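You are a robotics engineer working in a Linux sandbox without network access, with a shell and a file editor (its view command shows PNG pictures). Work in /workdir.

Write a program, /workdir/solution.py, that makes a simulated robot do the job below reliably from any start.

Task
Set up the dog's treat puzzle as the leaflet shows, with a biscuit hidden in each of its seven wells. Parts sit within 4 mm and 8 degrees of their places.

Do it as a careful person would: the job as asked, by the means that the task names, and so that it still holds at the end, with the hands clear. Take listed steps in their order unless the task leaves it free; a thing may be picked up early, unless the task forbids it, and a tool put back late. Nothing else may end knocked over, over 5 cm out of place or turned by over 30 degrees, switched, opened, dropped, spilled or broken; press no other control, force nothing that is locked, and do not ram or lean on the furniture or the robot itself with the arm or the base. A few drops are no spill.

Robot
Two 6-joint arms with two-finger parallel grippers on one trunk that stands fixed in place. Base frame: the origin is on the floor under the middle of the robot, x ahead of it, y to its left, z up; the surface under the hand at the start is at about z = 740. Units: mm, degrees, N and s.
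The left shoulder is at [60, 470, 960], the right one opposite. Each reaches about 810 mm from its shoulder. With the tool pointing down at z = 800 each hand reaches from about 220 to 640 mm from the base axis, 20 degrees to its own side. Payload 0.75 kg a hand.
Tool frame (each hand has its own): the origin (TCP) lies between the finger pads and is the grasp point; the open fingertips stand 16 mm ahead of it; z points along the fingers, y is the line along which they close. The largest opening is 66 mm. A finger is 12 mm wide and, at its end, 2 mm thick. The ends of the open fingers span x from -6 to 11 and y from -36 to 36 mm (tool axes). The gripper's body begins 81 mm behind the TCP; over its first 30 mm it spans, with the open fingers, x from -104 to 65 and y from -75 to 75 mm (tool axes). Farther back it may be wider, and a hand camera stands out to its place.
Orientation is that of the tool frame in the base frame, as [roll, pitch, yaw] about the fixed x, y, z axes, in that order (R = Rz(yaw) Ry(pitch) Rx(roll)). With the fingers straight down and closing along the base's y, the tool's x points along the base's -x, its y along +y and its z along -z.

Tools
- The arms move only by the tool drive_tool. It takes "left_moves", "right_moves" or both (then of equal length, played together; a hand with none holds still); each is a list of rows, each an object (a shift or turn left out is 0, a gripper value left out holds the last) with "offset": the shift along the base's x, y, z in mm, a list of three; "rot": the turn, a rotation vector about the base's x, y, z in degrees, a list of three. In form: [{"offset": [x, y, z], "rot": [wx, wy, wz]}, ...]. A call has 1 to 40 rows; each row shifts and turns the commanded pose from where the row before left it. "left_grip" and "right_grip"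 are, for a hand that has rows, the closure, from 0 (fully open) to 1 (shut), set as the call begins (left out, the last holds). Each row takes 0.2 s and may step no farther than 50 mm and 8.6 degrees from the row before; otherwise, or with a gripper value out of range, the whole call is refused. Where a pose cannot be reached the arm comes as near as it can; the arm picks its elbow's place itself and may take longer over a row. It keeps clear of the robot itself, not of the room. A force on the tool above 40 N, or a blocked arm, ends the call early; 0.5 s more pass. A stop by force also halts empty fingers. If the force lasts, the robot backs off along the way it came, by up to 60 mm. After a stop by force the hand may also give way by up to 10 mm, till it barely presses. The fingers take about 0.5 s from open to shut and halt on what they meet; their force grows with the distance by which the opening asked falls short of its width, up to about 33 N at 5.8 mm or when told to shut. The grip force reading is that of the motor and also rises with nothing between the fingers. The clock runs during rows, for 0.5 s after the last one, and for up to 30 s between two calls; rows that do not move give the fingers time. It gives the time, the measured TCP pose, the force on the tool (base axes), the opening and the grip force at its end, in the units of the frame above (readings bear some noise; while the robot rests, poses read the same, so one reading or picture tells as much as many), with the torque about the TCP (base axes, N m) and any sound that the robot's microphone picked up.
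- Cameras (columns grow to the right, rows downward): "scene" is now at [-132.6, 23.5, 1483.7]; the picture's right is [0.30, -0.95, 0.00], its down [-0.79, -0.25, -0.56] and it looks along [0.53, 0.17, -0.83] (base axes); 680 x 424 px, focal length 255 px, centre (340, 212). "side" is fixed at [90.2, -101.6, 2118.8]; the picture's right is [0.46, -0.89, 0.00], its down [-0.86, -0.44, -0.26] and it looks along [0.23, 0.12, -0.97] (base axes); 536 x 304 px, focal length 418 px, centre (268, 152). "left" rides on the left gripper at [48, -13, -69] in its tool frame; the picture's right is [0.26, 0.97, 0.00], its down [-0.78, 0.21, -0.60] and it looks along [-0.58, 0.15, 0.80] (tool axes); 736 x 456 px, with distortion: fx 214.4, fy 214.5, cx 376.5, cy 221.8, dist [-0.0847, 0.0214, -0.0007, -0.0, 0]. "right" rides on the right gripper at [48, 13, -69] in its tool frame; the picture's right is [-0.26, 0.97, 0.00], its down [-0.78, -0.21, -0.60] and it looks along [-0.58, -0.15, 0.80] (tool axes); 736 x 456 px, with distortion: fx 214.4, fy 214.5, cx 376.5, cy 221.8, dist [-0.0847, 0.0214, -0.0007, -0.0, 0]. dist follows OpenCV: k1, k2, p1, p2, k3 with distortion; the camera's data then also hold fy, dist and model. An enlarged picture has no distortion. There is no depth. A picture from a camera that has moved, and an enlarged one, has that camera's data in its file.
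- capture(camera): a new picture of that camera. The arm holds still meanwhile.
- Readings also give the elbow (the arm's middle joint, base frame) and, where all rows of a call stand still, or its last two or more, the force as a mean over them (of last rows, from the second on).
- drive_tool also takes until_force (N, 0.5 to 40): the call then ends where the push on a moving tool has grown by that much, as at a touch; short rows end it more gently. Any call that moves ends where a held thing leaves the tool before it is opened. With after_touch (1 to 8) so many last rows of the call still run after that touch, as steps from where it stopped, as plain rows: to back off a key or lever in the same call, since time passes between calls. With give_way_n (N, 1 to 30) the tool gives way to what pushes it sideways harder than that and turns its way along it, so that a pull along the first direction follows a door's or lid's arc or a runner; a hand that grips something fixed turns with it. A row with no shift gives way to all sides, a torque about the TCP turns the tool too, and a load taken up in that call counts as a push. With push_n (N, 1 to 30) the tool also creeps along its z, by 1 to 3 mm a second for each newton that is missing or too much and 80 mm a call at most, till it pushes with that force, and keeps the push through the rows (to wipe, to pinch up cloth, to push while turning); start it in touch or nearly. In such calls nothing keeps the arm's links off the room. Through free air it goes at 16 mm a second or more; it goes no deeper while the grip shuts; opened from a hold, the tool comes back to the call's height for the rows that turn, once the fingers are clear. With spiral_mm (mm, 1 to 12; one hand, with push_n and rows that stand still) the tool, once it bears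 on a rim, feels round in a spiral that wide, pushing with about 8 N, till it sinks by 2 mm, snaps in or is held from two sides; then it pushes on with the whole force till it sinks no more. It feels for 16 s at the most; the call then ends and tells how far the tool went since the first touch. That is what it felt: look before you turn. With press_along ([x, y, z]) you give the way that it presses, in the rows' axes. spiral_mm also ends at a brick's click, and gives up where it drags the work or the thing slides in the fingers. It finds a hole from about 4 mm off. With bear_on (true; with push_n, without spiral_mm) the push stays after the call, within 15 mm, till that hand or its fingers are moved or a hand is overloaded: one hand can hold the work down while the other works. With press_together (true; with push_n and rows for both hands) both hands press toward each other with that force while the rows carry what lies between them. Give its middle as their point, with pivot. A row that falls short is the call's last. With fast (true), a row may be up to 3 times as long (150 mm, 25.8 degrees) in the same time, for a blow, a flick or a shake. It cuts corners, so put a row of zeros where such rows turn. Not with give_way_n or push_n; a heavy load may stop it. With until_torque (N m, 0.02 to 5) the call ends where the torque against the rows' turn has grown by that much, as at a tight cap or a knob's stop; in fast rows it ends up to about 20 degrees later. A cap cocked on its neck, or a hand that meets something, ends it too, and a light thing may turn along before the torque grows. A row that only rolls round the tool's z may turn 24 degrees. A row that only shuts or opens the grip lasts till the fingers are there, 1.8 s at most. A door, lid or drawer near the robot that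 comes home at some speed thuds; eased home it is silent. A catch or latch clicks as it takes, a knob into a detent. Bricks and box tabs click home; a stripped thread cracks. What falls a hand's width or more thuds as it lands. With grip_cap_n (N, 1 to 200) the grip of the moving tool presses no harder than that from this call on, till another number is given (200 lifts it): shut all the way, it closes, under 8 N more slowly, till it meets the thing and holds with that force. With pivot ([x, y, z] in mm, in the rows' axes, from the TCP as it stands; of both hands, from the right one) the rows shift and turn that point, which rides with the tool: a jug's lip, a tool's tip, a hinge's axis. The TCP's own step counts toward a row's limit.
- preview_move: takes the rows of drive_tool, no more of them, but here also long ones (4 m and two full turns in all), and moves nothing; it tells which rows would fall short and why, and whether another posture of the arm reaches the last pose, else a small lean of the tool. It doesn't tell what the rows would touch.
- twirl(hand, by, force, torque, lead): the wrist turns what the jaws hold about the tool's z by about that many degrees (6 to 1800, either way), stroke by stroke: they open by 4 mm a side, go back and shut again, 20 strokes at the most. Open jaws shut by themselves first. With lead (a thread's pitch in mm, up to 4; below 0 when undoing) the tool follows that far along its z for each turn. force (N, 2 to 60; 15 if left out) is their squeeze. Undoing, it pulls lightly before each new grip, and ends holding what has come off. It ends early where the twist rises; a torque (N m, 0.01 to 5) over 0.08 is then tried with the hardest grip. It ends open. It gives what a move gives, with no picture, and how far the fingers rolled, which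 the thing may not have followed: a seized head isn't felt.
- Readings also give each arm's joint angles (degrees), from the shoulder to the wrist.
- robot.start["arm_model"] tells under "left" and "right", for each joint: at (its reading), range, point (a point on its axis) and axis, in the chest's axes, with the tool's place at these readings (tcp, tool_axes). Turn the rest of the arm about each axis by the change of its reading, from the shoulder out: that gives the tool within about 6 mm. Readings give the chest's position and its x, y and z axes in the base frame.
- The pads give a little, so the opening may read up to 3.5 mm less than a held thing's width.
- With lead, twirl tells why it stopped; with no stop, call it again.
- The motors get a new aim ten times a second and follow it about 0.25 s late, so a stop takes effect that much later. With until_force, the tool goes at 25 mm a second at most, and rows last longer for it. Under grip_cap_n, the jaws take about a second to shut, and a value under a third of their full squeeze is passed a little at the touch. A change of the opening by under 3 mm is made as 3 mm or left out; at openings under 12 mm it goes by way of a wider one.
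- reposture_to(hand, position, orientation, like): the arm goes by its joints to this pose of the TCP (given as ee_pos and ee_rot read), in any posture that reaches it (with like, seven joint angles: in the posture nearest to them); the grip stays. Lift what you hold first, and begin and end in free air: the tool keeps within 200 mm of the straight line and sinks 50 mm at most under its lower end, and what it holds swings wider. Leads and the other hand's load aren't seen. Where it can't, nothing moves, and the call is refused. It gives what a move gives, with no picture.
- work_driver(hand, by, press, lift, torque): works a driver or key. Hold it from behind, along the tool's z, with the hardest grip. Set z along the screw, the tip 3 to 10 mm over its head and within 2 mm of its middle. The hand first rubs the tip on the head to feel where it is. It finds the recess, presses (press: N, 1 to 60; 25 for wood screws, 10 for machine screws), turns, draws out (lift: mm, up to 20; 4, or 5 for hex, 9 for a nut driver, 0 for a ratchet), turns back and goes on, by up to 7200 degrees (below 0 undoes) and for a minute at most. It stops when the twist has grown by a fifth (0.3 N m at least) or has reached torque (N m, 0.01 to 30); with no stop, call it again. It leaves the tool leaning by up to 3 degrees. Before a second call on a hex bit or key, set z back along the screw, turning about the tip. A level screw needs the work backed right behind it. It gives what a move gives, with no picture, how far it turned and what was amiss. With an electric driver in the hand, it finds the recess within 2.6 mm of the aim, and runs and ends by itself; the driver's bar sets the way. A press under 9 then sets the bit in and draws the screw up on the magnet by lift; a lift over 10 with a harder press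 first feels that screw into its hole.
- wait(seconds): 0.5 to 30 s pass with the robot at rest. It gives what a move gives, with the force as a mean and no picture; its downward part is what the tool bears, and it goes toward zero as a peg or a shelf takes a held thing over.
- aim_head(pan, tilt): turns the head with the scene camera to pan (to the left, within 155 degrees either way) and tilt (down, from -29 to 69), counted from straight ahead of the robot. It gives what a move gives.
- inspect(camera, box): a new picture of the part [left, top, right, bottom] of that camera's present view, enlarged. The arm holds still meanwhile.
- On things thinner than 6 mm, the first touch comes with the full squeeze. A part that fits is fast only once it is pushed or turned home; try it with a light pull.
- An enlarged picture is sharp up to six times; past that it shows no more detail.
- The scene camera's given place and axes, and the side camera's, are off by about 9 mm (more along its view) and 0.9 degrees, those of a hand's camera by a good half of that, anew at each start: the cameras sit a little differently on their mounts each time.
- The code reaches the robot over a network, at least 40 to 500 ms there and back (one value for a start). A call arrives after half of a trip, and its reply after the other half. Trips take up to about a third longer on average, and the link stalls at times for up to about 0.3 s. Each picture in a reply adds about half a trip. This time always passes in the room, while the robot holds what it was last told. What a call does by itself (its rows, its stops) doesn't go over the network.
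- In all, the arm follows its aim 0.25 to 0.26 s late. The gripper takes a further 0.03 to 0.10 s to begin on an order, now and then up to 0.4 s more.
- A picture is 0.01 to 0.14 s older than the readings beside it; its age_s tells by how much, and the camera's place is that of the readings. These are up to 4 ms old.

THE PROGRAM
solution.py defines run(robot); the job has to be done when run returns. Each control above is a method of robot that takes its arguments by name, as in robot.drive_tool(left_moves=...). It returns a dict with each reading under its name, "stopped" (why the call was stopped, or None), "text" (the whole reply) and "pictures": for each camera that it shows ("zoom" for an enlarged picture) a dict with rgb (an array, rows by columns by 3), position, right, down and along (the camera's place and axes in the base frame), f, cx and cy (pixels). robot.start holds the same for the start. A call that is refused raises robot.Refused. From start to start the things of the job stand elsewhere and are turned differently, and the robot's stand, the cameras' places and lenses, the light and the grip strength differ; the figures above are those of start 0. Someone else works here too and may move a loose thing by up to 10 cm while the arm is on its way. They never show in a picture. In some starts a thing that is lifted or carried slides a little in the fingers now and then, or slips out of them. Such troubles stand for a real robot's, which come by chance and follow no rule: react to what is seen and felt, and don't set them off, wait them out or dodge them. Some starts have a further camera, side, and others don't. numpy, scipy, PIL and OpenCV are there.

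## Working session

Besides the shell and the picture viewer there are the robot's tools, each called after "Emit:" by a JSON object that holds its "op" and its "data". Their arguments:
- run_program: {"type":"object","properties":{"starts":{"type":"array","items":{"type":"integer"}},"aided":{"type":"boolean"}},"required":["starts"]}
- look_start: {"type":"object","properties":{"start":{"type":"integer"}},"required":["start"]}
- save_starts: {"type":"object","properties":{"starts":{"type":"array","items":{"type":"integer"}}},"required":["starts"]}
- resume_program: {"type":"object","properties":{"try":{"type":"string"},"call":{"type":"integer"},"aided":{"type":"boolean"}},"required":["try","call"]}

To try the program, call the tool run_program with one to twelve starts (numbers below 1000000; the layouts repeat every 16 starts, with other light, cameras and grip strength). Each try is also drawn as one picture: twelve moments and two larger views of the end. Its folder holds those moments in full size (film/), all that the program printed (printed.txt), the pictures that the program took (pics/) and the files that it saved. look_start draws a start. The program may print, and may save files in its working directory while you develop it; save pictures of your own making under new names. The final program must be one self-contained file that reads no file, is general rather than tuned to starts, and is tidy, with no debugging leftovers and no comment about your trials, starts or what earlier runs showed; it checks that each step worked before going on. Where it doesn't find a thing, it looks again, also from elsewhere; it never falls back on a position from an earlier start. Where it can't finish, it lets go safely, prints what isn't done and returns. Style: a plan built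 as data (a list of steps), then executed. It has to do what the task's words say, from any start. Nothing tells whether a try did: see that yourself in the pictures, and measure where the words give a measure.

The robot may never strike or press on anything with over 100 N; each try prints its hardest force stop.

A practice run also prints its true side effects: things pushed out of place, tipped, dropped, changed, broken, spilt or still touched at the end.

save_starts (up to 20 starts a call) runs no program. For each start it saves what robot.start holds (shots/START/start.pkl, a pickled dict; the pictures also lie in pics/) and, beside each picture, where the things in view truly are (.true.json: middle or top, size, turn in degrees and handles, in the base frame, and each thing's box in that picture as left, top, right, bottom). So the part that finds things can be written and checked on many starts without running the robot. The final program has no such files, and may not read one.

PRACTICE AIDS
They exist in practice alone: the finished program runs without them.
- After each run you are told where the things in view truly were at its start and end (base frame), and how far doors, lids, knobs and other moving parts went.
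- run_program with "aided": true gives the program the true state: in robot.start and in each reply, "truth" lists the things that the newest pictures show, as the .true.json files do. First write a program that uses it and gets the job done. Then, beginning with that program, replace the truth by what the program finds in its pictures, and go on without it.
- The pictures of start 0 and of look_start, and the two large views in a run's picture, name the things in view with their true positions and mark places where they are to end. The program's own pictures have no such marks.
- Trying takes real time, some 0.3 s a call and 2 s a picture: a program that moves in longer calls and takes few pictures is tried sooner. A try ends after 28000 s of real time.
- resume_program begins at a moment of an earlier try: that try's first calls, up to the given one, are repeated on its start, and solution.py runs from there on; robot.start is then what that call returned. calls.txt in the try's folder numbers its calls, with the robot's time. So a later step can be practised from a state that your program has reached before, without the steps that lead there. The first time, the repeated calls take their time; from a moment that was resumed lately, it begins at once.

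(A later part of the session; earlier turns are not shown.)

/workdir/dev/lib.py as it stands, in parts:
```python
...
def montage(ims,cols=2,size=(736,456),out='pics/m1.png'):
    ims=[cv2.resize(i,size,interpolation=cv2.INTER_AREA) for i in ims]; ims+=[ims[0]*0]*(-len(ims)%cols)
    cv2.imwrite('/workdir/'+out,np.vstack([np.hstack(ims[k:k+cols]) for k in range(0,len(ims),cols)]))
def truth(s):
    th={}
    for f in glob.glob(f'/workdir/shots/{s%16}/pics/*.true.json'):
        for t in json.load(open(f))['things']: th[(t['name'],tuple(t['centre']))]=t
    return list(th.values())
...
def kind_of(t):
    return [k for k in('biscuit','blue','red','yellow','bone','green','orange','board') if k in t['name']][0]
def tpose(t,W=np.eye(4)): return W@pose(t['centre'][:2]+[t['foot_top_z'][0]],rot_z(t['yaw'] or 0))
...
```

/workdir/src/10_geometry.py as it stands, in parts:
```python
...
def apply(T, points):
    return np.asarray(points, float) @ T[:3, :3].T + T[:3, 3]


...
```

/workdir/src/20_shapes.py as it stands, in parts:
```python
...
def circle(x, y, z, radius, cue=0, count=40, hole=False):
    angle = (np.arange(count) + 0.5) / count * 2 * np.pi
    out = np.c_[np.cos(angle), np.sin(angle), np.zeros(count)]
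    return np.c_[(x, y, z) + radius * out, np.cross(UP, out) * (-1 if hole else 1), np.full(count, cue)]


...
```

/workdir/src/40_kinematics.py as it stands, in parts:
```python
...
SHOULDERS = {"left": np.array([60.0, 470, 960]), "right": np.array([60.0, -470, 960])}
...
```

```bash
cd /workdir && cat src/30_vision.py src/40_kinematics.py src/45_rig.py
```

```text
# ---------------------------------------------------------------- fitting shapes to pictures


def project(lens, points):
    """Pixels of points given in the camera's axes."""
    depth = np.maximum(points[..., 2], 1e-3)
    x, y = points[..., 0] / depth, points[..., 1] / depth
    if lens.get("dist") is not None:
        k1, k2, p1, p2, k3 = lens["dist"]
        r2 = np.minimum(x * x + y * y, 9.0)
        gain = 1 + r2 * (k1 + r2 * (k2 + r2 * k3))
        x, y = (x * gain + 2 * p1 * x * y + p2 * (r2 + 2 * x * x),
                y * gain + 2 * p2 * x * y + p1 * (r2 + 2 * y * y))
    pixels = np.stack([lens["f"] * x + lens["cx"], lens.get("fy", lens["f"]) * y + lens["cy"]], -1)
    return np.clip(pixels - 0.5, -1e4, 1e4)


def sample(image, pixels):
    pixels = pixels.astype(np.float32)
    return cv2.remap(image, pixels[..., 0], pixels[..., 1], cv2.INTER_LINEAR,
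                     borderMode=cv2.BORDER_REPLICATE)


class View:
    """A picture with its lens, the pose given for its camera and what is known to block it."""

    def __init__(self, name, picture, cast=(0, 0)):
        self.name, self.lens = name, picture
        self.rgb = picture["rgb"]
        self.size = np.array(self.rgb.shape[1::-1])
        axes = np.array([picture["right"], picture["down"], picture["along"]]).T
        self.given = pose(picture["position"], Rotation.from_matrix(axes).as_matrix())
        r, g, b = np.log(np.float32(self.rgb) + 12).transpose(2, 0, 1)
        self.grey = cv2.GaussianBlur(np.float32(self.rgb).mean(2), (0, 0), 0.8)
        self.light = (self.grey + 12) / (cv2.GaussianBlur(self.grey, (0, 0), 7) + 12)
        self.tint = cv2.GaussianBlur(np.dstack([r - g, g - b]), (0, 0), 0.9) - np.float32(cast)
        self.blocked = np.zeros(self.light.shape, bool)

    @cached_property
    def labels(self):
        return np.argmin([np.square(self.tint - np.float32(tint)).sum(2) for tint in TINTS.values()], 0)

    def coloured(self, names):
        return np.isin(self.labels, [list(TINTS).index(name) for name in names])

    def pixels(self, T, points):
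        """Pixels of a thing's points; T is its pose in the camera's axes."""
        return project(self.lens, apply(T, points))

    def inside(self, pixels, margin=3):
        return ((pixels > margin) & (pixels < self.size - 1 - margin)).all(-1)

    def silhouette(self, T, solids, grow=0):
        mask = np.zeros(self.light.shape, np.uint8)
        for solid in solids:
            points = apply(T, solid)
            points = points[points[:, 2] > 4]
            if len(points) < 3:
                continue
            corners = points[cv2.convexHull(np.float32(points[:, :2] / points[:, 2:]), returnPoints=False)[:, 0]]
            steps = np.linspace(0, 1, 6, endpoint=False)[:, None]
            rim = corners[:, None] + steps * (np.roll(corners, -1, 0) - corners)[:, None]
            polygon = np.round(project(self.lens, rim.reshape(-1, 3))).astype(np.int32)
            cv2.fillPoly(mask, [polygon], 1)
        return grown(mask, grow)


def grown(mask, pixels):
    """The mask grown by so many pixels, or shrunk if they are below 0."""
    size = 2 * abs(int(round(pixels))) + 1
    change = cv2.dilate if pixels > 0 else cv2.erode
    return change(mask.astype(np.uint8), cv2.getStructuringElement(cv2.MORPH_ELLIPSE, (size, size))) > 0


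@dataclass
class Fit:
    pose: np.ndarray    # of the thing, in the camera's axes
    cov: np.ndarray
    match: float        # share of the edges in sight that were found
    count: int          # edge points in sight


class Tracker:
    """Fits a shape's edges to a view. Each edge names a cue: a picture that is higher on its inner side."""

    BINS = 12

    def __init__(self, view, shape, cues, blocked=None):
        self.view, self.shape = view, shape
        self.cues = [np.float32(c) for c in cues]
        self.blocked = view.blocked if blocked is None else view.blocked | blocked

    def edges(self, T):
        """The edge points in sight, with their pixels and outward normals."""
        edges = self.shape.edges(inv(T)[:3, 3])
        pixels, normals = self.normals(T, edges)
        keep = self.view.inside(pixels) & (apply(T, edges[:, :3])[:, 2] > 10)
        keep[keep] = ~self.blocked[pixels[keep, 1].astype(int), pixels[keep, 0].astype(int)]
        return edges[keep], pixels[keep], normals[keep]

    def normals(self, T, edges):
        pixels = self.view.pixels(T, edges[:, :3])
        along = unit(self.view.pixels(T, edges[:, :3] + 0.2 * edges[:, 3:6]) - pixels)
        return pixels, np.c_[-along[:, 1], along[:, 0]]

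    def steps(self, edges, pixels, normals, window):
        """For each edge point: how far along its normal the likeliest step lies, and how clear it is."""
        s = np.arange(-2.5 * window - 1, 2.5 * window + 1.01, 0.5)
        drop = np.zeros((len(edges), len(s) - 2), np.float32)
        along = np.c_[normals[:, 1], -normals[:, 0]]
        for k, cue in enumerate(self.cues):
            mine = edges[:, 6] == k
            for side in (-1.5, 0, 1.5) if mine.any() else ():
                line = sample(cue, (pixels + side * along)[mine, None] + normals[mine, None] * s[:, None])
                drop[mine] += (line[:, :-2] - line[:, 2:]) / 3
        drop = np.where(edges[:, 6:] == CREASE, np.abs(drop), drop)
        s, mid = s[2:-2], drop[:, 1:-1]
        peak = (mid >= drop[:, :-2]) & (mid > drop[:, 2:]) & (mid > 0.012)
        merit = np.where(peak, np.sqrt(np.clip(mid, 0, 0.15)) * np.exp(-0.5 * (s / window) ** 2), 0)
        rows, j = np.arange(len(edges)), merit.argmax(1)
        a, b, c = drop[rows, j], drop[rows, j + 1], drop[rows, j + 2]
        offsets = s[j] + np.clip(0.25 * (a - c) / np.minimum(a - 2 * b + c, -1e-9), -0.5, 0.5)
        return offsets, np.where(merit.max(1) > 0, np.clip(b / 0.05, 0, 1), 0)

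    def refine(self, T, guess, cov, windows=(3, 2, 1.5, 1, 1)):
        """Robust Gauss-Newton from T, with a prior of that covariance round the guess."""
        prior = np.linalg.inv(cov)
        nudges = np.diag([1e-4] * 3 + [1e-2] * 3)
        for window in windows:
            edges, pixels, normals = self.edges(T)
            if len(edges) < 12:
                return Fit(T, cov, 0.0, 0)
            offsets, clear = self.steps(edges, pixels, normals, window)
            J = np.array([((self.view.pixels(T @ motion(d), edges[:, :3]) - pixels) * normals).sum(1) / d.sum()
                          for d in nudges]).T
            away, x = motion_of(inv(guess) @ T), np.zeros(6)
            for scale in (1.0, 0.6, 0.4, 0.4):
                w = clear / (1 + ((offsets - J @ x) / (scale * window)) ** 2) / (1.5 * window) ** 2
                information = (J.T * w) @ J + prior
                x = np.linalg.solve(information, (J.T * w) @ offsets - prior @ away)
            T = T @ motion(x)
        found = clear * np.exp(-0.5 * ((offsets - J @ x) / (0.9 * window)) ** 2)
        return Fit(T, np.linalg.inv(information), float(found.mean()), len(edges))

    def fields(self, box, shrink):
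        """Thin edges of each cue within the box, sorted by direction."""
        fields = []
        for number, cue in enumerate(self.cues):
            cue = cv2.resize(cue[box], None, fx=1 / shrink, fy=1 / shrink, interpolation=cv2.INTER_AREA)
            gx, gy = (-cv2.Sobel(cue, cv2.CV_32F, *order) / 8 for order in ((1, 0), (0, 1)))
            size = np.hypot(gx, gy) + 1e-9
            grid, step = np.dstack(np.mgrid[:cue.shape[0], :cue.shape[1]][::-1]), np.dstack([gx, gy]) / size[..., None]
            ridge = (size >= sample(size, grid + step)) & (size > sample(size, grid - step))
            strength = ridge * np.clip((size - 0.008) / 0.04, 0, 1)
            turn = np.arctan2(gy, gx) / (2 * np.pi) * self.BINS
            period = self.BINS / 2 if number == CREASE else self.BINS
            fields += [np.float32(strength * np.clip(1.5 - abs(wrap(turn - k, period)), 0, 1)) for k in range(self.BINS)]
        return fields

    def search(self, guess, cov, tries=1500, keep=4):
        """A coarse search over the prior, narrowing round the best poses; they are then refined."""
        rng = np.random.default_rng(0)
        edges, pixels, normals = self.edges(guess)
        if len(edges) < 12:
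            return Fit(guess, cov, 0.0, 0)
        edges = edges[rng.permutation(len(edges))[:220]]
        pixels, normals = self.normals(guess, edges)
        root = np.linalg.cholesky(cov)

        def cast(z):
            x = z @ root.T
            R = guess[:3, :3] @ Rotation.from_rotvec(x[:, :3]).as_matrix()
            return project(self.view.lens, edges[:, :3] @ R.transpose(0, 2, 1) + apply(guess, x[:, 3:])[:, None])

        z = rng.normal(size=(tries, 6))
        reach = np.median(np.linalg.norm(cast(z[:100]) - pixels, axis=2))
        low = np.clip(pixels.min(0) - 3 * reach - 8, 0, None).astype(int)
        high = np.minimum(pixels.max(0) + 3 * reach + 8, self.view.size).astype(int)
        shrink = 2 if reach > 8 else 1
        fields = self.fields(np.s_[low[1]:high[1], low[0]:high[0]], shrink)
        layer = (edges[:, 6] * self.BINS + np.round(
            np.arctan2(normals[:, 1], normals[:, 0]) / (2 * np.pi) * self.BINS) % self.BINS).astype(int)
        for level, width in enumerate((0.5, 0.35, 0.25, 0.17, 0.11, 0.07)):
            if level % 2 == 0:
                blur = max(0.6 * width * reach / shrink, 1.0)
                near = np.array([np.minimum(cv2.GaussianBlur(f, (0, 0), blur) * 2.5 * blur, 1) for f in fields])
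                near[:, [0, -1]] = near[:, :, [0, -1]] = 0
            at = np.clip(((cast(z) + 0.5 - low) / shrink).astype(int), 0, np.array(near.shape[:0:-1]) - 1)
            merit = near[layer, at[..., 1], at[..., 0]].mean(1) - 0.003 * (z * z).sum(1)
            ranked = z[np.argsort(-merit)]
            best = distinct(ranked[:400], 1.6 * width + 0.3, 30 - 4 * level)
            z = np.r_[best, best[rng.integers(len(best), size=tries)] + 0.8 * width * rng.normal(size=(tries, 6))]
        fits = [self.refine(guess @ motion(root @ b), guess, cov) for b in best[:keep]]
        return max(fits, key=lambda fit: fit.match)


def distinct(ranked, apart, count):
    """The first few rows that lie apart from all those before them."""
    kept = []
    while len(ranked) and len(kept) < count:
        kept.append(ranked[0])
        ranked = ranked[np.linalg.norm(ranked - ranked[0], axis=1) > apart]
    return np.array(kept)


# ---------------------------------------------------------------- the arms

SHOULDERS = {"left": np.array([60.0, 470, 960]), "right": np.array([60.0, -470, 960])}
UPPER_ARM, UPPER_ARM_BEND, FOREARM, HAND_LENGTH = 305.9, 11.31, 300.0, 199.8
JOINT_LOW = np.array([-170, -95, 14, -120, 12, -165])
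JOINT_HIGH = np.array([170, 68, 165, 120, 120, 165])
FULL_GAP = 66.0


def tool_axes(azimuth, tilt):
    """Fingers down, their tips then swung out by the tilt towards the azimuth; camera underneath."""
    return rot_z(azimuth) @ rot_y(180 - tilt)


def forward(side, q):
    R = rot_z(q[0])
    p = SHOULDERS[side] + R @ rot_y(q[1] + UPPER_ARM_BEND)[:, 2] * UPPER_ARM
    R = R @ rot_y(q[1] + q[2])
    p = p + R[:, 2] * FOREARM
    R = R @ rot_z(q[3]) @ rot_y(q[4]) @ rot_z(q[5])
    return pose(p + R[:, 2] * HAND_LENGTH, R)


def wrist_of(T):
    return T[:3, 3] - T[:3, 2] * HAND_LENGTH


def stretch(side, T):
    return norm(wrist_of(T) - SHOULDERS[side])


def joints(side, T):
    """Joint angles with the elbow up; beyond reach, those of the straight arm."""
    w = wrist_of(T) - SHOULDERS[side]
    waist = np.arctan2(w[1], w[0]) / DEG
    elbow = np.arccos(np.clip((w @ w - UPPER_ARM ** 2 - FOREARM ** 2) / (2 * UPPER_ARM * FOREARM), -1, 1))
    shoulder = np.arctan2(np.hypot(*w[:2]), w[2]) - np.arctan2(FOREARM * np.sin(elbow), UPPER_ARM + FOREARM * np.cos(elbow))
    M = (rot_z(waist) @ rot_y((shoulder + elbow) / DEG)).T @ T[:3, :3]
    wrist = np.array([np.arctan2(M[1, 2], M[0, 2]), np.arccos(np.clip(M[2, 2], -1, 1)), np.arctan2(M[2, 1], -M[2, 0])])
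    return np.r_[waist, shoulder / DEG - UPPER_ARM_BEND, elbow / DEG + UPPER_ARM_BEND, wrist / DEG]


def between(A, B, share):
    """The pose part of the way from A to B, the wrist going straight."""
    turn = Rotation.from_matrix(B[:3, :3] @ A[:3, :3].T).as_rotvec()
    R = Rotation.from_rotvec(turn * share).as_matrix() @ A[:3, :3]
    return pose(wrist_of(A) + share * (wrist_of(B) - wrist_of(A)) + R[:, 2] * HAND_LENGTH, R)


def difference(goal, now):
    """Shift (mm) and turn (degrees) from one pose to another, in base axes."""
    return np.r_[goal[:3, 3] - now[:3, 3], Rotation.from_matrix(goal[:3, :3] @ now[:3, :3].T).as_rotvec(degrees=True)]


def read_pose(reply, side):
    return pose(reply[side + "_ee_pos"], Rotation.from_euler("xyz", reply[side + "_ee_rot"], degrees=True).as_matrix())


class Rig:
    """A Kalman filter for the board's place and the errors of the joints' readings and the cameras' mounts."""

    BOARD = np.s_[0:3]
    MOUNT = {"scene": np.s_[3:9], "left": np.s_[9:15], "right": np.s_[15:21]}
    JOINTS = {"left": np.s_[21:27], "right": np.s_[27:33]}

    def __init__(self, start):
        self.x = np.zeros(33)
        hand_mount, hand_joints = [0.5, 0.5, 0.5, 3, 3, 9], [0.9, 0.9, 1.3, 2, 2, 2]
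        self.P = np.diag(np.r_[500, 500, 90, 0.9, 0.9, 0.9, 7, 7, 18, hand_mount, hand_mount, hand_joints, hand_joints] ** 2)
        self.mounts = {side: inv(read_pose(start, side)) @ View(side, start["pictures"][side]).given for side in SHOULDERS}

    @property
    def board(self):
        x, y, yaw = self.x[self.BOARD]
        return pose((x, y, TABLE), rot_z(yaw))

    def loosen_board(self, shift, turn):
        self.P[self.BOARD, self.BOARD] += np.diag([shift, shift, turn]) ** 2

    def error(self, name):
        return motion(self.x[self.MOUNT[name]] * np.repeat([DEG, 1], 3))

    def mount(self, side):
        return self.mounts[side] @ self.error(side)

    def tool(self, side, read):
        return forward(side, joints(side, read) + self.x[self.JOINTS[side]])

    def camera(self, view):
        if view.name not in SHOULDERS:
            return view.given @ self.error(view.name)
        return self.tool(view.name, view.given @ inv(self.mounts[view.name])) @ self.mount(view.name)

    def slope(self, seen):
        """What the function gives now, a pose, and how that moves with the state."""
        x, T = self.x, seen()
        columns = []
        for step in np.eye(len(x)) * 0.01:
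            self.x = x + step
            columns.append(motion_of(inv(T) @ seen()) / 0.01)
        self.x = x
        return T, np.array(columns).T

    def expect(self, seen):
        T, H = self.slope(seen)
        return T, H @ self.P @ H.T

    def learn(self, seen, measured, noise):
        x = self.x
        for _ in range(3):
            T, H = self.slope(seen)
            gain = self.P @ H.T @ np.linalg.inv(H @ self.P @ H.T + noise)
            self.x = x + gain @ (motion_of(inv(T) @ measured) + H @ (self.x - x))
        self.P = self.P - gain @ H @ self.P
        self.P = (self.P + self.P.T) / 2
```

```bash
cd /workdir && cat src/50_scene.py
```

```text
# ---------------------------------------------------------------- what lies where

AREA = np.array([[150.0, -820.0], [1000.0, 820.0]])
MAT_HEIGHT = 7.0
STOCK = {"biscuit": 7, "blue": 1, "red": 1, "yellow": 1, "bone": 1, "green": 2, "orange": 2}


def grid(low, high, cell):
    return np.mgrid[low[0]:high[0]:cell, low[1]:high[1]:cell].transpose(1, 2, 0)


def cells(points, cell):
    """Indices of the points in a map of the area."""
    index = np.clip(points[..., :2] - AREA[0] + cell / 2, 0, AREA[1] - AREA[0] - 1) // cell
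    return index[..., 0].astype(int), index[..., 1].astype(int)


def footprint(points, cell):
    mask = np.zeros(((AREA[1] - AREA[0]) // cell).astype(int), np.uint8)
    return cv2.fillConvexPoly(mask, cv2.convexHull(np.int32(cells(points, cell)[::-1]).T.copy()), 1) > 0


def at_height(places, z):
    return np.concatenate([places, np.broadcast_to(z, places.shape[:-1])[..., None]], -1)


def peaks(score, apart, least, count):
    """Indices of the highest local maxima."""
    found = np.argwhere((score >= cv2.dilate(score, np.ones((apart, apart)))) & (score > least))
    return distinct(found[np.argsort(-score[tuple(found.T)])], apart / 2, count).astype(int)


def mean_over(image, rows, columns=None):
    return cv2.blur(np.float32(image), (int(columns or rows) | 1, int(rows) | 1))


@dataclass(eq=False)
class Part:
    kind: str
    pose: np.ndarray
    score: float = 1.0      # how well it fitted when last seen

    @property
    def shape(self):
        return KINDS[self.kind].shape

    @property
    def centre(self):
        return apply(self.pose, UP * self.shape.middle)


class Sheltered:
    """A part's shape without the edges that the board hides."""

    def __init__(self, shape, on_board):
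        self.shape, self.on_board = shape, on_board

    def edges(self, eye):
        rows = self.shape.edges(eye)
        if (np.abs(self.on_board[:2, 3]) > np.add(Board.HALF, 80)).any():
            return rows
        return rows[Board.shows(apply(self.on_board, rows[:, :3]) + UP * 0.7, apply(self.on_board, eye))]


class Scene:
    """The board, the parts, the mats and the leaflet, as the cameras have shown them."""

    def __init__(self, rig):
        self.rig = rig
        self.loose = []
        self.placed = []        # pairs of a kind and its pose on the board
        self.casts = {}
        self.leaflet = np.zeros((0, 3))
        self.mats = np.zeros(grid(*AREA, 2).shape[:2], bool)
        self.front = AREA[0, 0]     # of the table

    @property
    def parts(self):
        return self.loose + [Part(kind, self.rig.board @ T) for kind, T in self.placed]

    def view(self, name, picture, gap=None):
        view = View(name, picture, self.casts.get(name, (0, 0)))
        if gap is not None:
            view.blocked = view.silhouette(inv(self.rig.mount(name)), Fingers(gap).solids, picture["f"] / 80)
        return view

    def onto(self, view, points, *images):
        """Whether the points are in sight, and what the images show there."""
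        pixels = view.pixels(inv(self.rig.camera(view)), points)
        in_sight = view.inside(pixels, 0) & (sample(np.float32(view.blocked), pixels) < 0.5)
        return [in_sight] + [sample(np.float32(image), pixels) for image in images]

    def hidden_by(self, view, parts, grow=2):
        to_camera, mask = inv(self.rig.camera(view)), np.zeros_like(view.blocked)
        for part in parts:
            if view.inside(view.pixels(to_camera, part.centre), -150):
                mask |= view.silhouette(to_camera @ part.pose, part.shape.solids)
        return grown(mask, grow)

    def sight_fingers(self, view, gap):
        def seen():
            return inv(self.rig.mount(view.name))

        guess, cov = self.rig.expect(seen)
        fit = Tracker(view, Fingers(gap), Fingers.cues(view)).search(guess, 1.5 * cov + spread(0.1, 0.3))
        if fit.match > 0.7:
            self.rig.learn(seen, fit.pose, fit.cov + spread(0.2, 0.2))
        return fit.match > 0.7

    def sight_board(self, view):
        def seen():
            return inv(self.rig.camera(view)) @ self.rig.board

        guess, cov = self.rig.expect(seen)
        noise = spread(0.05, 0.5)
        if view.name in SHOULDERS:
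            noise = spread(0.2, 0.7, inv(guess) @ inv(self.rig.mount(view.name)))
        tracker = Tracker(view, Board(), Board.cues(view), self.hidden_by(view, self.parts))
        fit = tracker.search(guess, 1.5 * cov + 3 * noise, 3000)
        if fit.match < 0.5 or fit.count < 120:
            return None
        self.rig.learn(seen, fit.pose, fit.cov + noise)
        if view.name not in self.casts:
            deck = view.silhouette(fit.pose, [box(125, 83, 26, Board.DECK)]) & ~tracker.blocked
            self.casts[view.name] = np.median(view.tint[deck], 0)
        return self.rig.camera(view) @ fit.pose

    def spot_board(self, view):
        """Likely places of the board, as x, y and yaw: cool grey oblongs on the table."""
        found = []
        for yaw in range(-180, 0, 10):
            frame = pose((*AREA.mean(0), TABLE), rot_z(yaw))
            points = apply(frame, at_height(grid((-850, -850), (850, 850), 5), Board.DECK))
            in_sight, tint, grey = self.onto(view, points, view.tint, view.grey)
            in_sight &= ((points[..., :2] > AREA[0]) & (points[..., :2] < AREA[1])).all(2)
            tint = tint - np.median(tint[in_sight], 0) + TINTS["wood"]
            like = in_sight & (np.hypot(tint[..., 0], tint[..., 1]) < 0.16) & (grey > 0.4 * np.median(grey[in_sight]))
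            score = 1.6 * mean_over(like, 50, 34) - mean_over(like, 66, 52)
            found += [(score[i, j], *points[i, j, :2], yaw) for i, j in peaks(score, 40, 0.5, 3)]
        return distinct(np.array(sorted(found, reverse=True)).reshape(-1, 4)[:, 1:], 150, 3)

    def sight_table(self, view):
        """Notes the front edge of the table, the mats and the leaflet."""
        points = at_height(grid(*AREA, 2), TABLE + 3)
        in_sight, wood, mat, grey, light = self.onto(
            view, points, view.coloured(["wood", "biscuit"]), view.coloured(["mat"]), view.coloured(["grey"]), view.grey)
        usual = np.median(light[in_sight & (wood > 0.5)])
        bare = (in_sight & (wood > 0.5) & (light > 0.55 * usual))[:, np.abs(points[0, :, 1]) < 450]
        self.front = points[np.argmax(bare.mean(1) > 0.6), 0, 0]

        def patches(mask, least):
            contours = cv2.findContours(np.uint8(grown(grown(mask & in_sight, -2), 2)), cv2.RETR_EXTERNAL, cv2.CHAIN_APPROX_SIMPLE)[0]
            return [np.float32(c[:, 0, ::-1] * 2 + AREA[0]) for c in contours if cv2.contourArea(c) * 4 > least]

        self.mats = np.zeros_like(self.mats)
        for patch in patches((mat > 0.5) & (light > 0.4 * usual), 20000):
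            self.mats |= footprint(cv2.boxPoints(cv2.minAreaRect(patch)), 2)
        behind = apply(inv(self.rig.board), points)[..., 1] > Board.HALF[1] + 50
        for patch in sorted(patches(behind & (grey > 0.5) & (light > usual), 20000), key=cv2.contourArea)[-1:]:
            corners = cv2.approxPolyDP(cv2.convexHull(patch), 14, True)[:, 0]
            foot = at_height(np.array(max(zip(corners, np.roll(corners, -1, 0)), key=lambda ends: ends[0][1] - ends[1][1])), TABLE)
            along = unit(foot[1] - foot[0])
            foot, back = foot + np.outer((-15, 15), along), np.cross(UP, along)
            self.leaflet = np.vstack([foot, foot + 130 * back + 280 * UP, foot + 200 * back + 280 * UP, foot + 200 * back])

    def floor(self, places):
        """About the height at which a part would stand at these places."""
        local = apply(inv(self.rig.board), at_height(places, TABLE))
        mats = MAT_HEIGHT * mean_over(self.mats, 11)[cells(places, 2)]
        return TABLE + np.where((np.abs(local[..., :2]) < Board.HALF).all(-1), Board.DECK, mats)

    def tracker(self, view, kind, guess, others):
        eye = self.rig.camera(view)[:3, 3]
        distance = norm(Part(kind, guess).centre - eye)
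        in_front = [other for other in others if norm(other.centre - eye) < distance - 5]
        shape = Sheltered(KINDS[kind].shape, inv(self.rig.board) @ guess)
        return Tracker(view, shape, KINDS[kind].cues(view), self.hidden_by(view, in_front))

    def rate(self, tracker, kind, fit):
        """The part where the fit has it, scored by its edges, its colour and how it stands out all round."""
        view, colour = tracker.view, tracker.cues[COLOUR]
        part = Part(kind, self.rig.camera(view) @ fit.pose, 0.0)
        inside = view.silhouette(fit.pose, part.shape.clear, -1) & ~tracker.blocked
        edges, pixels, normals = tracker.edges(fit.pose)
        beside = (pixels + normals * (2 + 0.05 * np.sqrt(inside.sum())))[None, edges[:, 6] == COLOUR]
        if inside.any() and beside.size:
            fill = view.coloured(KINDS[kind].tints)[inside].mean()
            stands_out = np.clip((np.median(colour[inside]) - sample(colour, beside)) / 0.15, 0, 1).mean()
            part.score = fit.match * np.sqrt(stands_out) * min(fill / 0.6, 1) * min(fit.count / 30, 1)
        return part

    def track(self, view, kind, guess, cov, others=()):
        """The part as it is seen near a guessed pose."""
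        tracker = self.tracker(view, kind, guess, others)
        return self.rate(tracker, kind, tracker.search(inv(self.rig.camera(view)) @ guess, cov, 800))

    def examine(self, view, kind, place, others=()):
        """The part standing about there, turned any way, flat or on an edge."""
        shape, to_camera = KINDS[kind].shape, inv(self.rig.camera(view))
        tracker = self.tracker(view, kind, pose(place), others)
        tip = min(200 / shape.radius, 15)
        turn, doubt = 12 if shape.period else 0.01, 2.5 if view.name in SHOULDERS else 1.0
        fits = [tracker.search(to_camera @ pose(place, rot_z(yaw)), spread((tip, tip, turn), (5, 5, 2)), 800, 3)
                for yaw in ((0, 30, 60) if shape.period else (0,))]
        best = inv(to_camera) @ max(fits, key=lambda fit: fit.match).pose
        found = []
        for quarter in (0, 90) if shape.period else (0,):
            start = to_camera @ best @ pose(rotation=rot_z(quarter))
            flat = to_camera @ pose((*best[:2, 3], place[2]), rot_z(yaw_of(best) + quarter))
            for lean, rise, bonus in ((tip, 3.0, 0.0), (0.3, doubt, 0.04)):
                fit = tracker.refine(start, flat, spread((lean, lean, turn), (8, 8, rise)), (3, 2, 1.5, 1, 0.8, 0.8))
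                found.append((fit.match + bonus, fit))
        return self.rate(tracker, kind, max(found, key=lambda pair: pair[0])[1])

    def find(self, view, low=AREA[0], high=AREA[1]):
        """The loose parts that the view shows within these bounds."""
        places = at_height(grid(low, high, 10), TABLE)
        places = places[self.onto(view, places)[0]][:, :2]
        if not len(places):
            return []
        places = grid(places.min(0) - 50, places.max(0) + 50, 2)
        floor, found = self.floor(places), []
        placed = self.parts[len(self.loose):]
        to_camera = inv(self.rig.camera(view))
        taken = self.hidden_by(view, placed) | view.silhouette(to_camera, [self.leaflet])
        board = view.silhouette(to_camera @ self.rig.board, [box(*Board.HALF, 0, Board.LIP)], 2)
        for name, kind in KINDS.items():
            size = kind.shape.half_width
            in_sight, fill, colour = self.onto(view, at_height(places, floor + kind.shape.middle),
                                               view.coloured(kind.tints) & ~taken, kind.cues(view)[COLOUR])
            inner, outer = (mean_over(colour * in_sight, k * size) / (mean_over(in_sight, k * size) + 1e-3) for k in (0.7, 2))
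            score = mean_over(fill * in_sight, 0.7 * size) * np.tanh((inner - outer) / 0.3)
            score *= ((places > low) & (places < high)).all(2)
            for i, j in peaks(np.float32(score), int(1.6 * size), 0.15, STOCK[name] + 4):
                found.append(self.examine(view, name, np.r_[places[i, j], floor[i, j]], placed))
                if kind.pale and self.onto(view, found[-1].centre[None, None], board)[1] > 0.5:
                    found[-1].score *= 0.6
        return [part for part in found if part.score > 0.45]

    def add(self, found):
        """Takes in sightings, the best first, unless their place is taken or all of their kind are known."""
        for part in sorted(found, key=lambda part: -part.score):
            known = self.parts
            if sum(other.kind == part.kind for other in known) < STOCK[part.kind] and not any(
                    norm((other.centre - part.centre)[:2]) < 0.7 * (other.shape.half_width + part.shape.half_width)
                    for other in self.loose):
                self.loose.append(part)
```

```bash
cd /workdir && cat dev/lib.py dev/old_arm.py dev/exp2.py dev/surv.py dev/replay.py dev/ctl2.py dev/exp3.py
```

```text
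import glob,pickle,json,sys,os,time
for _f in sorted(glob.glob('/workdir/src/*.py')): exec(compile(open(_f).read(),_f,'exec'))
np.set_printoptions(precision=2,suppress=True,linewidth=170)
def loadpic(path):
    c=json.load(open(path+'.json')); c['rgb']=cv2.imread(path+'.png')[...,::-1].copy(); return c
def overlay(tr,T,im=None,col=(0,0,255)):
    im=tr.view.rgb[...,::-1].copy() if im is None else im
    for u in tr.edges(T)[1]: cv2.circle(im,tuple(np.round(u).astype(int)),1,col,-1)
    return im
def montage(ims,cols=2,size=(736,456),out='pics/m1.png'):
    ims=[cv2.resize(i,size,interpolation=cv2.INTER_AREA) for i in ims]; ims+=[ims[0]*0]*(-len(ims)%cols)
    cv2.imwrite('/workdir/'+out,np.vstack([np.hstack(ims[k:k+cols]) for k in range(0,len(ims),cols)]))
def truth(s):
    th={}
    for f in glob.glob(f'/workdir/shots/{s%16}/pics/*.true.json'):
        for t in json.load(open(f))['things']: th[(t['name'],tuple(t['centre']))]=t
    return list(th.values())
def true_board(s):
    t=[t for t in truth(s) if 'board' in t['name']][0]; return pose(t['centre'][:2]+[740],rot_z(t['yaw']))
def load_rig(s,st):
    rig=Rig(st); rig.x,rig.P,rig.mounts,rig.tints=pickle.load(open('/workdir/dev/rigs.pkl','rb'))[s]; return rig
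def kind_of(t):
    return [k for k in('biscuit','blue','red','yellow','bone','green','orange','board') if k in t['name']][0]
def tpose(t,W=np.eye(4)): return W@pose(t['centre'][:2]+[t['foot_top_z'][0]],rot_z(t['yaw'] or 0))
def crop_fit(sc,v,p,size=300,m=1.9,gamma=.8,extra=()):
    T=inv(sc.rig.camera(v))@p.pose; c=v.pixels(T,UP*p.shape.height/2); w=m*p.shape.radius*v.lens['f']/T[2,3]; k=size/2/w
    im=cv2.warpAffine(v.rgb[...,::-1].copy(),np.array([[k,0,size/2-k*c[0]],[0,k,size/2-k*c[1]]]),(size,size),flags=cv2.INTER_CUBIC); im=(255*(im/255.)**gamma).astype(np.uint8)
    for u in sc.tracker(v,p.kind,p.pose,[]).edges(T)[1]: cv2.circle(im,tuple(np.round((u-c)*k+size/2).astype(int)),1,(0,0,255),-1)
    cv2.putText(im,f'{p.kind} {p.score:.2f} t{lean_of(p.pose):.0f}',(4,16),0,.5,(255,0,0),2); return im
class Arm:
    """One arm, in the poses that its motors read. It takes up its joints' slack when it corrects."""

    def __init__(self, robot, side):
        self.robot, self.side = robot, side
        self.note(robot.start)
        self.aim = self.now.copy()
        self.taken_up = np.zeros(6)     # where each joint stands in its slack, from -1 to 1

    def note(self, reply):
        self.reply = reply
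        turn = Rotation.from_euler("xyz", reply[self.side + "_ee_rot"], degrees=True)
        self.now = pose(reply[self.side + "_ee_pos"], turn.as_matrix())
        self.gap = reply[self.side + "_finger_gap"]

    def slack(self):
        """Half the dead band of each joint, in degrees; the shoulder's grows with its load."""
        lever = np.hypot(*(wrist_of(self.now) - SHOULDERS[self.side])[:2])
        return np.array([0.15, 0.45 + lever / 800, 0.35, 0.12, 0.12, 0.12])

    def drive(self, waypoints=(), step=35.0, pause=0, gap=None, **options):
        """Sends the aim through the waypoints. Tells whether the call ran to its end."""
        path = [self.aim]
        for waypoint in waypoints:
            start, d = path[-1], difference(waypoint, path[-1])
            count = int(np.ceil(max(norm(d[:3]) / step, norm(wrist_of(waypoint) - wrist_of(start)) / 45, norm(d[3:]) / 7, 1)))
            path += [between(start, waypoint, k / count) for k in range(1, count + 1)]
        path += [path[-1]] * max(pause, 2 - len(path))
        if gap is not None:
            options[self.side + "_grip"] = float(np.clip(1 - gap / FULL_GAP, 0, 1))
        for first in range(0, len(path) - 1, 40):
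            part, before = path[first:first + 41], self.now
            rows = [difference(b, a) for a, b in zip(part, part[1:])]
            rows = [{"offset": row[:3].tolist(), "rot": row[3:].tolist()} for row in rows]
            self.note(self.robot.drive_tool(**{self.side + "_moves": rows}, **options))
            self.aim = part[-1]
            angles = np.array([joints(self.side, T) for T in part])
            for change in np.diff(angles, axis=0):
                self.taken_up = np.clip(self.taken_up + change / self.slack(), -1, 1)
            if self.reply["stopped"] or "out of reach" in self.reply["text"]:
                self.aim = self.now.copy()
                return False
        return True

    def nudge(self, goal, step=10.0, **options):
        """One move to a goal nearby. Small errors are left to the wrist, whose joints stick least."""
        q = joints(self.side, self.now)
        change = joints(self.side, goal) - q
        here = forward(self.side, q + change)
        J = np.array([difference(forward(self.side, q + change + d * 0.01), here) / 0.01 for d in np.eye(6)]).T
        J *= np.array([1, 1, 0.5, 0.6, 0.6, 1.5])[:, None]
        reverses = (1 - np.sign(change) * self.taken_up) / 2
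        hold = np.abs(change) < np.array([0.12, 0.2, 0.2, 0, 0, 0]) * (0.5 + reverses)
        if hold.any():
            change[~hold] += np.linalg.lstsq(J[:, ~hold], J[:, hold] @ change[hold], rcond=None)[0]
            change[hold] = 0
        extra = np.where(np.abs(change) > 0.04, self.slack() * (np.sign(change) - self.taken_up), 0)
        aim = joints(self.side, self.aim)
        done = self.drive([self.aim @ inv(forward(self.side, aim)) @ forward(self.side, aim + change + extra)], step, **options)
        moved = joints(self.side, self.now) - q
        stuck = (np.abs(change) > 0.08) & (moved * np.sign(change) < 0.3 * np.abs(change))
        self.taken_up = np.where(stuck, 0.8 * np.sign(change), self.taken_up)
        return done

    def settle(self, goal, within=(0.6, 1.5, 1.0), tries=6):
        """Nudges till the pose is within so much of the goal: sideways, in height (mm) and in turn (degrees)."""
        for left in range(tries, -1, -1):
            d = difference(goal, self.now)
            if (np.array([norm(d[:2]), abs(d[2]), norm(d[3:])]) <= within).all():
                return True
            if not left or not self.nudge(goal):
                return False


import pickle
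def run(robot):
    A={h:Arm(robot,h) for h in SHOULDERS}; log=[]; ctl=[]
    def pic(cam,box=None,tag='',**kw):
        r=robot.capture(camera=cam) if box is None else robot.inspect(camera=cam,box=[int(b) for b in box])
        p=list(r['pictures'].values())[0]; a=A.get(cam)
        log.append(dict(tag=tag,cam=cam,pic=p,now=a and a.now,gap=a and a.gap,aim=a and a.aim,up=a and a.taken_up.copy(),box=box,**kw)); return p
    park={h:pose([260,520*s,1020],tool_axes(0,0)) for h,s in(('left',1),('right',-1))}
    for h in A: A[h].drive([park[h]])
    robot.aim_head(pan=0,tilt=50); v=View(pic('scene',tag='wide'))
    tr={}
    for t in robot.start['truth']: tr[(t['name'],tuple(t['centre']))]=t
    tr=list(tr.values()); b=[t for t in tr if 'board' in t['name']][0]; B=pose(b['centre'][:2]+[740],rot_z(b['yaw']))
    for y in(-400,0,400):
        px=v.pixels(inv(v.camera),[[x,b['centre'][1]+y+dy,760] for x in(b['centre'][0]-220,b['centre'][0]+340) for dy in(-230,230)]); c=(px.min(0)+px.max(0))/2; w=max(np.ptp(px[:,0]),np.ptp(px[:,1])*1.6)/2
        pic('scene',[c[0]-w,c[1]-w/1.6,c[0]+w,c[1]+w/1.6],'survey')
    def reach(h,X,daz=0,tilt=0):
        d=X-SHOULDERS[h]; az=np.arctan2(d[1],d[0])/DEG+daz
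        for t in range(tilt,41,2):
            T=pose(X,tool_axes(az,t))
            if stretch(h,T)<590: return T
    def go(a,T):
        hi=lambda P:shifted(P,[0,0,max(0,880-P[2,3])]+unit((SHOULDERS[a.side]-P[:3,3])*[1,1,0])*20)
        a.drive([hi(a.aim),hi(T),T])
    def fine(a,T,n=5):
        e=[difference(T,a.now)]
        for i in range(n):
            q0=joints(a.side,a.now);c0=joints(a.side,a.aim);u=a.taken_up.copy(); a.nudge(T); e.append(difference(T,a.now)); ctl.append(('j',a.side,q0,c0,u,joints(a.side,a.now),joints(a.side,a.aim),joints(a.side,T)))
        ctl.append(('e',a.side,np.array(e),T))
    rng=np.random.default_rng(1)
    for h,a in A.items():
        s=1 if h=='left' else -1; lens=robot.start['pictures'][h]; mount=inv(Arm(robot,h).now)@View(lens).camera
        def zoom(X,half,tag,**kw):
            d=apply(inv(a.now@mount),X); u=project(lens,d); w=np.clip(half*lens['f']/d[2],62,250)
            c=np.clip(u,[w,w*.62],[736-w,456-w*.62]); pic(h,[c[0]-w,c[1]-w*.62,c[0]+w,c[1]+w*.62],tag,**kw)
        a.drive([pose([330,300*s,900],tool_axes(-30*s,-25))],pause=2)
        for g in(66,30,0):
            a.drive(gap=g,pause=4); pic(h,tag='finger')
        a.drive(gap=66,pause=3)
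        for u,vv,z,daz,tilt in((-100,-60,110,0,0),(-100,-60,110,70,0),(-100,-60,110,-70,0),(-80,-43,75,0,25),(-30,46,80,0,10),(20,-43,75,0,10),(-96,46,80,25,0)):
            T=reach(h,apply(B,[u*s,vv,z]),daz,tilt)
            if T is None: continue
            go(a,T); fine(a,T); pic(h,tag='board')
            if z==75:
                pic(h,[136,0,616,298],'boardz'); T=shifted(T,[0,0,-10]); fine(a,T,3)
        names=['blue','red','yellow','bone','green','orange'] if h=='left' else ['biscuit']*3+['orange','green']
        todo=list(tr)
        for n in names:
            c=[t for t in todo if n in t['name'] and reach(h,np.array(t['centre'][:2]+[t['foot_top_z'][1]+40.])) is not None]
            if not c: continue
            t=max(c,key=lambda t:t['tilt']); todo.remove(t); X=np.array(t['centre'][:2]+[t['foot_top_z'][1]+40.]); T=reach(h,X,0,int(rng.choice([0,0,20])))
            go(a,T); a.settle(T); pic(h,tag='partw',thing=t); zoom(t['centre'],t['size'][0]*.9+40,'part',thing=t)
        go(a,park[h])
    pickle.dump((log,ctl,robot.start),open('log.pkl','wb'))
from lib import *
ims=[]
for s in map(int,sys.argv[1:]):
    log,ctl,st=pickle.load(open(f'runs/006_start{s}/log.pkl','rb')); B=true_board(s); rig=Rig(st); sc=Scene(rig); t0=time.time()
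    c=sc.spot_board(sc.view('scene',log[0]['pic'])); print(s,'spots',(c-[B[0,3],B[1,3],yaw_of(B)]).round().tolist(),round(time.time()-t0,1))
    rig.x[:3]=c[0]; rig.P[:3,:3]=np.diag([10,10,5.])**2; ok=sc.sight_board(sc.view('scene',log[2]['pic'])) is not None
    v=sc.view('scene',log[0]['pic']); sc.sight_table(v); im=v.rgb[...,::-1].copy(); C=inv(rig.camera(v))
    m=v.silhouette(C,[sc.leaflet]); im[m&~grown(m,-1)]=(0,0,255); px=v.pixels(C,at_height(grid(*AREA,2),743))[sc.mats&~grown(sc.mats,-1)].astype(int); im[px[:,1],px[:,0]]=(0,0,255)
    ims.append(im)
    t0=time.time(); F=sum([sc.find(sc.view('scene',l['pic'])) for l in log[1:4]],[]); sc.add(F); W=B@inv(rig.board); print('  t',round(time.time()-t0,1),'n',len(F),len(sc.loose)); out=[]
    for t in truth(s):
        k=kind_of(t)
        if k=='board': continue
        c=[p for p in sc.loose if p.kind==k and norm(apply(W,p.centre)[:2]-t['centre'][:2])<20]
        if not c: out.append(f'MISSING {k} {t["centre"]} {t["tilt"]}'); continue
        T=W@c[0].pose; e=apply(T,UP*c[0].shape.height/2)-t['centre']; out.append(f"{k[:3]} {c[0].score:.2f} e{norm(e[:2]):.0f},{e[2]:.0f} t{lean_of(T):.0f}/{t['tilt']}"+(f" y{wrap(yaw_of(T)-t['yaw'],180):.0f}" if c[0].shape.period else ''))
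    print('  ',' | '.join(o for o in out if 'MISS' in o or float(o.split()[1])<.6 or o[:3]=='bon' or int(o.split()[2][1:].split(',')[0])>4)); print('   false',[(p.kind,round(float(p.score),2),p.centre.round().tolist()) for p in F if not any(kind_of(t)==p.kind and norm(apply(W,p.centre)[:2]-t['centre'][:2])<20 for t in truth(s))])
    rig=sc.rig=load_rig(s,st); sc.casts=rig.tints; W=B@inv(rig.board); out=[]; t0=time.time()
    for l in log:
        if l['tag']!='partw': continue
        t=l['thing']; k=kind_of(t); X=apply(inv(W),t['centre'])[:2]; F=sc.find(sc.view(l['cam'],l['pic'],l['gap']),X-60,X+60); c=[p for p in F if p.kind==k and norm(p.centre[:2]-X)<15]
        out+=[f'FALSE {p.kind} {p.score:.2f}' for p in F if not any(kind_of(t)==p.kind and norm(apply(W,p.centre)[:2]-t['centre'][:2])<20 for t in truth(s))]
        if not c: out.append(f'MISSING {k}'); continue
        T=W@c[0].pose; e=apply(T,UP*c[0].shape.height/2)-t['centre']; out.append(f"{k[:3]} {c[0].score:.2f} z{e[2]:.0f} t{lean_of(T):.0f}/{t['tilt']}"+(f" y{wrap(yaw_of(T)-t['yaw'],180):.0f}" if c[0].shape.period else ''))
    print('   hand',round(time.time()-t0,1),' | '.join(o for o in out if o[:3] in('bon','bis','MIS','FAL')))

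from lib import *
OUT={}
for s in(9,10,11,13,14,15,20,21):
    log,ctl,st=pickle.load(open(f'runs/006_start{s}/log.pkl','rb')); B=true_board(s); rig=Rig(st); rig.x[:3]=[B[0,3]+5,B[1,3]-8,yaw_of(B)+2]; rig.P[:3,:3]=np.diag([15,15,3])**2; tints={}; out=[]; ms=[]
    def fingers(v,gap):
        seen=lambda:inv(rig.mount(v.name)); G,cov=rig.expect(seen); f=Tracker(v,Fingers(gap),Fingers.cues(v)).search(G,cov+spread(.1,.3))
        if f.match>.6: rig.learn(seen,f.pose,f.cov+spread(.2,.2))
        out.append('f%.2f'%f.match)
    def board(v,gap):
        seen=lambda:inv(rig.camera(v))@rig.board; G,cov=rig.expect(seen); noise=spread(.05,.5)
        if gap is not None:
            v.blocked=v.silhouette(inv(rig.mount(v.name)),Fingers(gap).solids,3); noise=spread(.2,.7,inv(G)@inv(rig.mount(v.name)))
        bd=Board(); f=Tracker(v,bd,bd.cues(v)).search(G,1.5*cov+3*noise,3000)
        if f.match>.5:
            rig.learn(seen,f.pose,f.cov+noise); m=v.silhouette(f.pose,[box(125,83,26,27)])&~v.blocked; tints.setdefault(v.name,[]).append(np.median(v.tint[m],0))
        out.append('%.2f/%.1f'%(f.match,norm(motion_of(inv(G)@f.pose)[3:])))
    for h in SHOULDERS: fingers(View(h,st['pictures'][h]),66)
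    board(View('scene',log[2]['pic']),None)
    for l in log:
        if l['tag']=='finger' and l['gap']>60: fingers(View(l['cam'],l['pic']),l['gap'])
        if l['tag']=='board': board(View(l['cam'],l['pic']),l['gap'])
        if l['cam']=='left': ms.append(motion_of(inv(rig.mounts['left'])@inv(l['now'])@View('left',l['pic']).given)*[57,57,57,1,1,1])
    print(s,*out); print('   ',rig.x[:3]-[B[0,3],B[1,3],yaw_of(B)],rig.x[3:9],{k:np.median(t,0).round(2).tolist() for k,t in tints.items()})
    OUT[s]=(rig.x,rig.P,rig.mounts,{k:np.median(t,0) for k,t in tints.items()})
print(np.mean(ms,0),np.std(ms,0),rig.mounts['left'][:3,3])
pickle.dump(OUT,open('dev/rigs.pkl','wb'))
from lib import *
log=pickle.load(open(sorted(glob.glob('runs/*_start8/log.pkl'))[-1],'rb'))
img=np.full((2*390,6*260,3),255,np.uint8)
for k in range(2):
    S=[l for l in log if l[0]==(k,'still')]; print(np.array([np.r_[l[3],l[2][:3,3],l[4]] for l in S]))
    for j in range(6):
        S=[l for l in log if l[0]==(k,j)]; c=np.array([joints('right',l[1]) for l in S]); q=np.array([l[3] for l in S]); p=np.array([joints('right',l[2]) for l in S])
        sc=120/np.abs(c[:,j]-c[:,j].mean()).max(); print(k,j,'others move',np.ptp(q,axis=0),'bias',(q-c).mean(0)[j].round(2))
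        for arr,col in((q,(255,0,0)),(p,(0,0,255))):
            pts=np.c_[j*260+130+(c[:,j]-c[:,j].mean())*sc,k*390+195-(arr[:,j]-arr[:,j].mean())*sc].astype(np.int32); cv2.polylines(img,[pts],False,col)
            for u in pts: cv2.circle(img,tuple(u),2,col,-1)
cv2.imwrite('pics/m1.png',img)
d=np.array([difference(l[2],forward('right',l[3])) for l in log]); print(d.mean(0),d.std(0))
print(log[0][1:4])
import pickle
def run(robot):
    A={h:Arm(robot,h) for h in SHOULDERS}; log=[]
    A['left'].drive([pose([260,520,1020],tool_axes(0,0))])
    a=A['right']
    def rec(tag): log.append((tag,a.aim.copy(),a.now.copy(),np.delete(a.reply['right_joint angles'],2),a.reply['right_wrist_force'],a.reply['time_s']))
    rec('start')
    for k,T in enumerate((pose([400,-120,840],tool_axes(45,0)),pose([480,20,850],tool_axes(50,28)))):
        a.drive([T]); rec('go')
        for i in range(5): a.drive(); rec((k,'still'))
        for j in range(6):
            st=[.08,.3,.15,.1,.1,.1][j]
            for sg,n in((1,8),(-1,14),(1,6)):
                for i in range(n):
                    q=joints('right',a.aim); q[j]+=sg*st; a.drive([forward('right',q)]); rec((k,j))
    pickle.dump(log,open('log.pkl','wb'))
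```

View /workdir/start0/pics/000_scene.png

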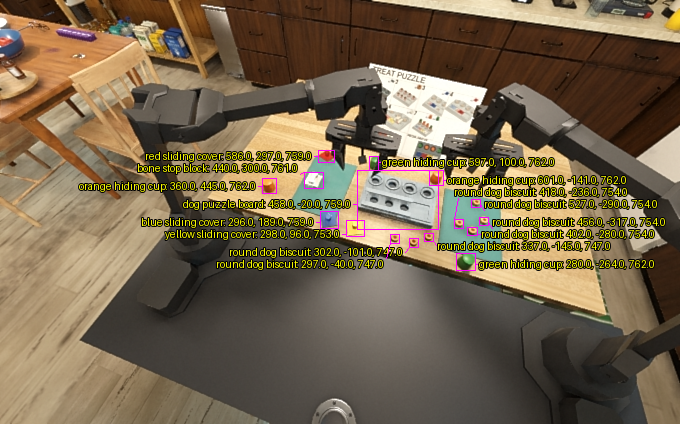

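```bash
cd /workdir && ls pics runs/002_start0/pics | head -50; cat runs/007_start8/calls.txt | head -20; cat > dev/layout.py <<'E'
from lib import *
ims=[]
for s in range(16):
    im=np.full((330,480,3),255,np.uint8); k=.32
    P=lambda p:(int(240-p[1]*k),int(320-p[0]*k))
    for h in SHOULDERS:
        cv2.circle(im,P(SHOULDERS[h]),int(590*k),(200,200,200),1); cv2.circle(im,P(SHOULDERS[h]),int(700*k),(230,200,200),1)
    for t in truth(s):
        kd=kind_of(t); T=tpose(t)
        col={'board':(0,0,0),'biscuit':(40,100,160),'blue':(255,0,0),'red':(0,0,255),'yellow':(0,200,220),'bone':(120,120,120),'green':(0,160,0),'orange':(0,120,255)}[kd]
        if kd in('board','blue','red','yellow','bone'):
            hx,hy=(130,88) if kd=='board' else (26.5,28)
            cv2.polylines(im,[np.array([P(p) for p in apply(T,[[hx,hy,0],[-hx,hy,0],[-hx,-hy,0],[hx,-hy,0]])])],True,col,2 if t['tilt']>3 else 1)
        else: cv2.circle(im,P(t['centre']),int((13 if kd=='biscuit' else 22)*k),col,-1 if t['tilt']>3 else 1)
    cv2.putText(im,str(s),(5,20),0,.6,(0,0,0),1); ims.append(im)
montage(ims,4,(480,330))
E
python3 dev/layout.py
```

```text
pics:
m1.png
m2.png

runs/002_start0/pics:
000_left.json
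000_left.png
000_right.json
000_right.png
000_scene.json
000_scene.png
000_side.json
000_side.png
003_scene.json
003_scene.png
004_zoom.json
004_zoom.png
005_zoom.json
005_zoom.png
006_zoom.json
006_zoom.png
007_zoom.json
007_zoom.png
008_zoom.json
008_zoom.png
009_zoom.json
009_zoom.png
1 3.4 s drive_tool
2 5.3 s drive_tool
3 6.1 s drive_tool
4 6.8 s drive_tool
5 7.6 s drive_tool
6 8.3 s drive_tool
7 9.1 s drive_tool
8 9.8 s drive_tool
9 10.6 s drive_tool
10 11.3 s drive_tool
11 12.1 s drive_tool
12 12.8 s drive_tool
13 13.6 s drive_tool
14 14.3 s drive_tool
15 15.3 s drive_tool
16 16.0 s drive_tool
17 16.8 s drive_tool
18 17.5 s drive_tool
19 18.3 s drive_tool
20 19.0 s drive_tool
```

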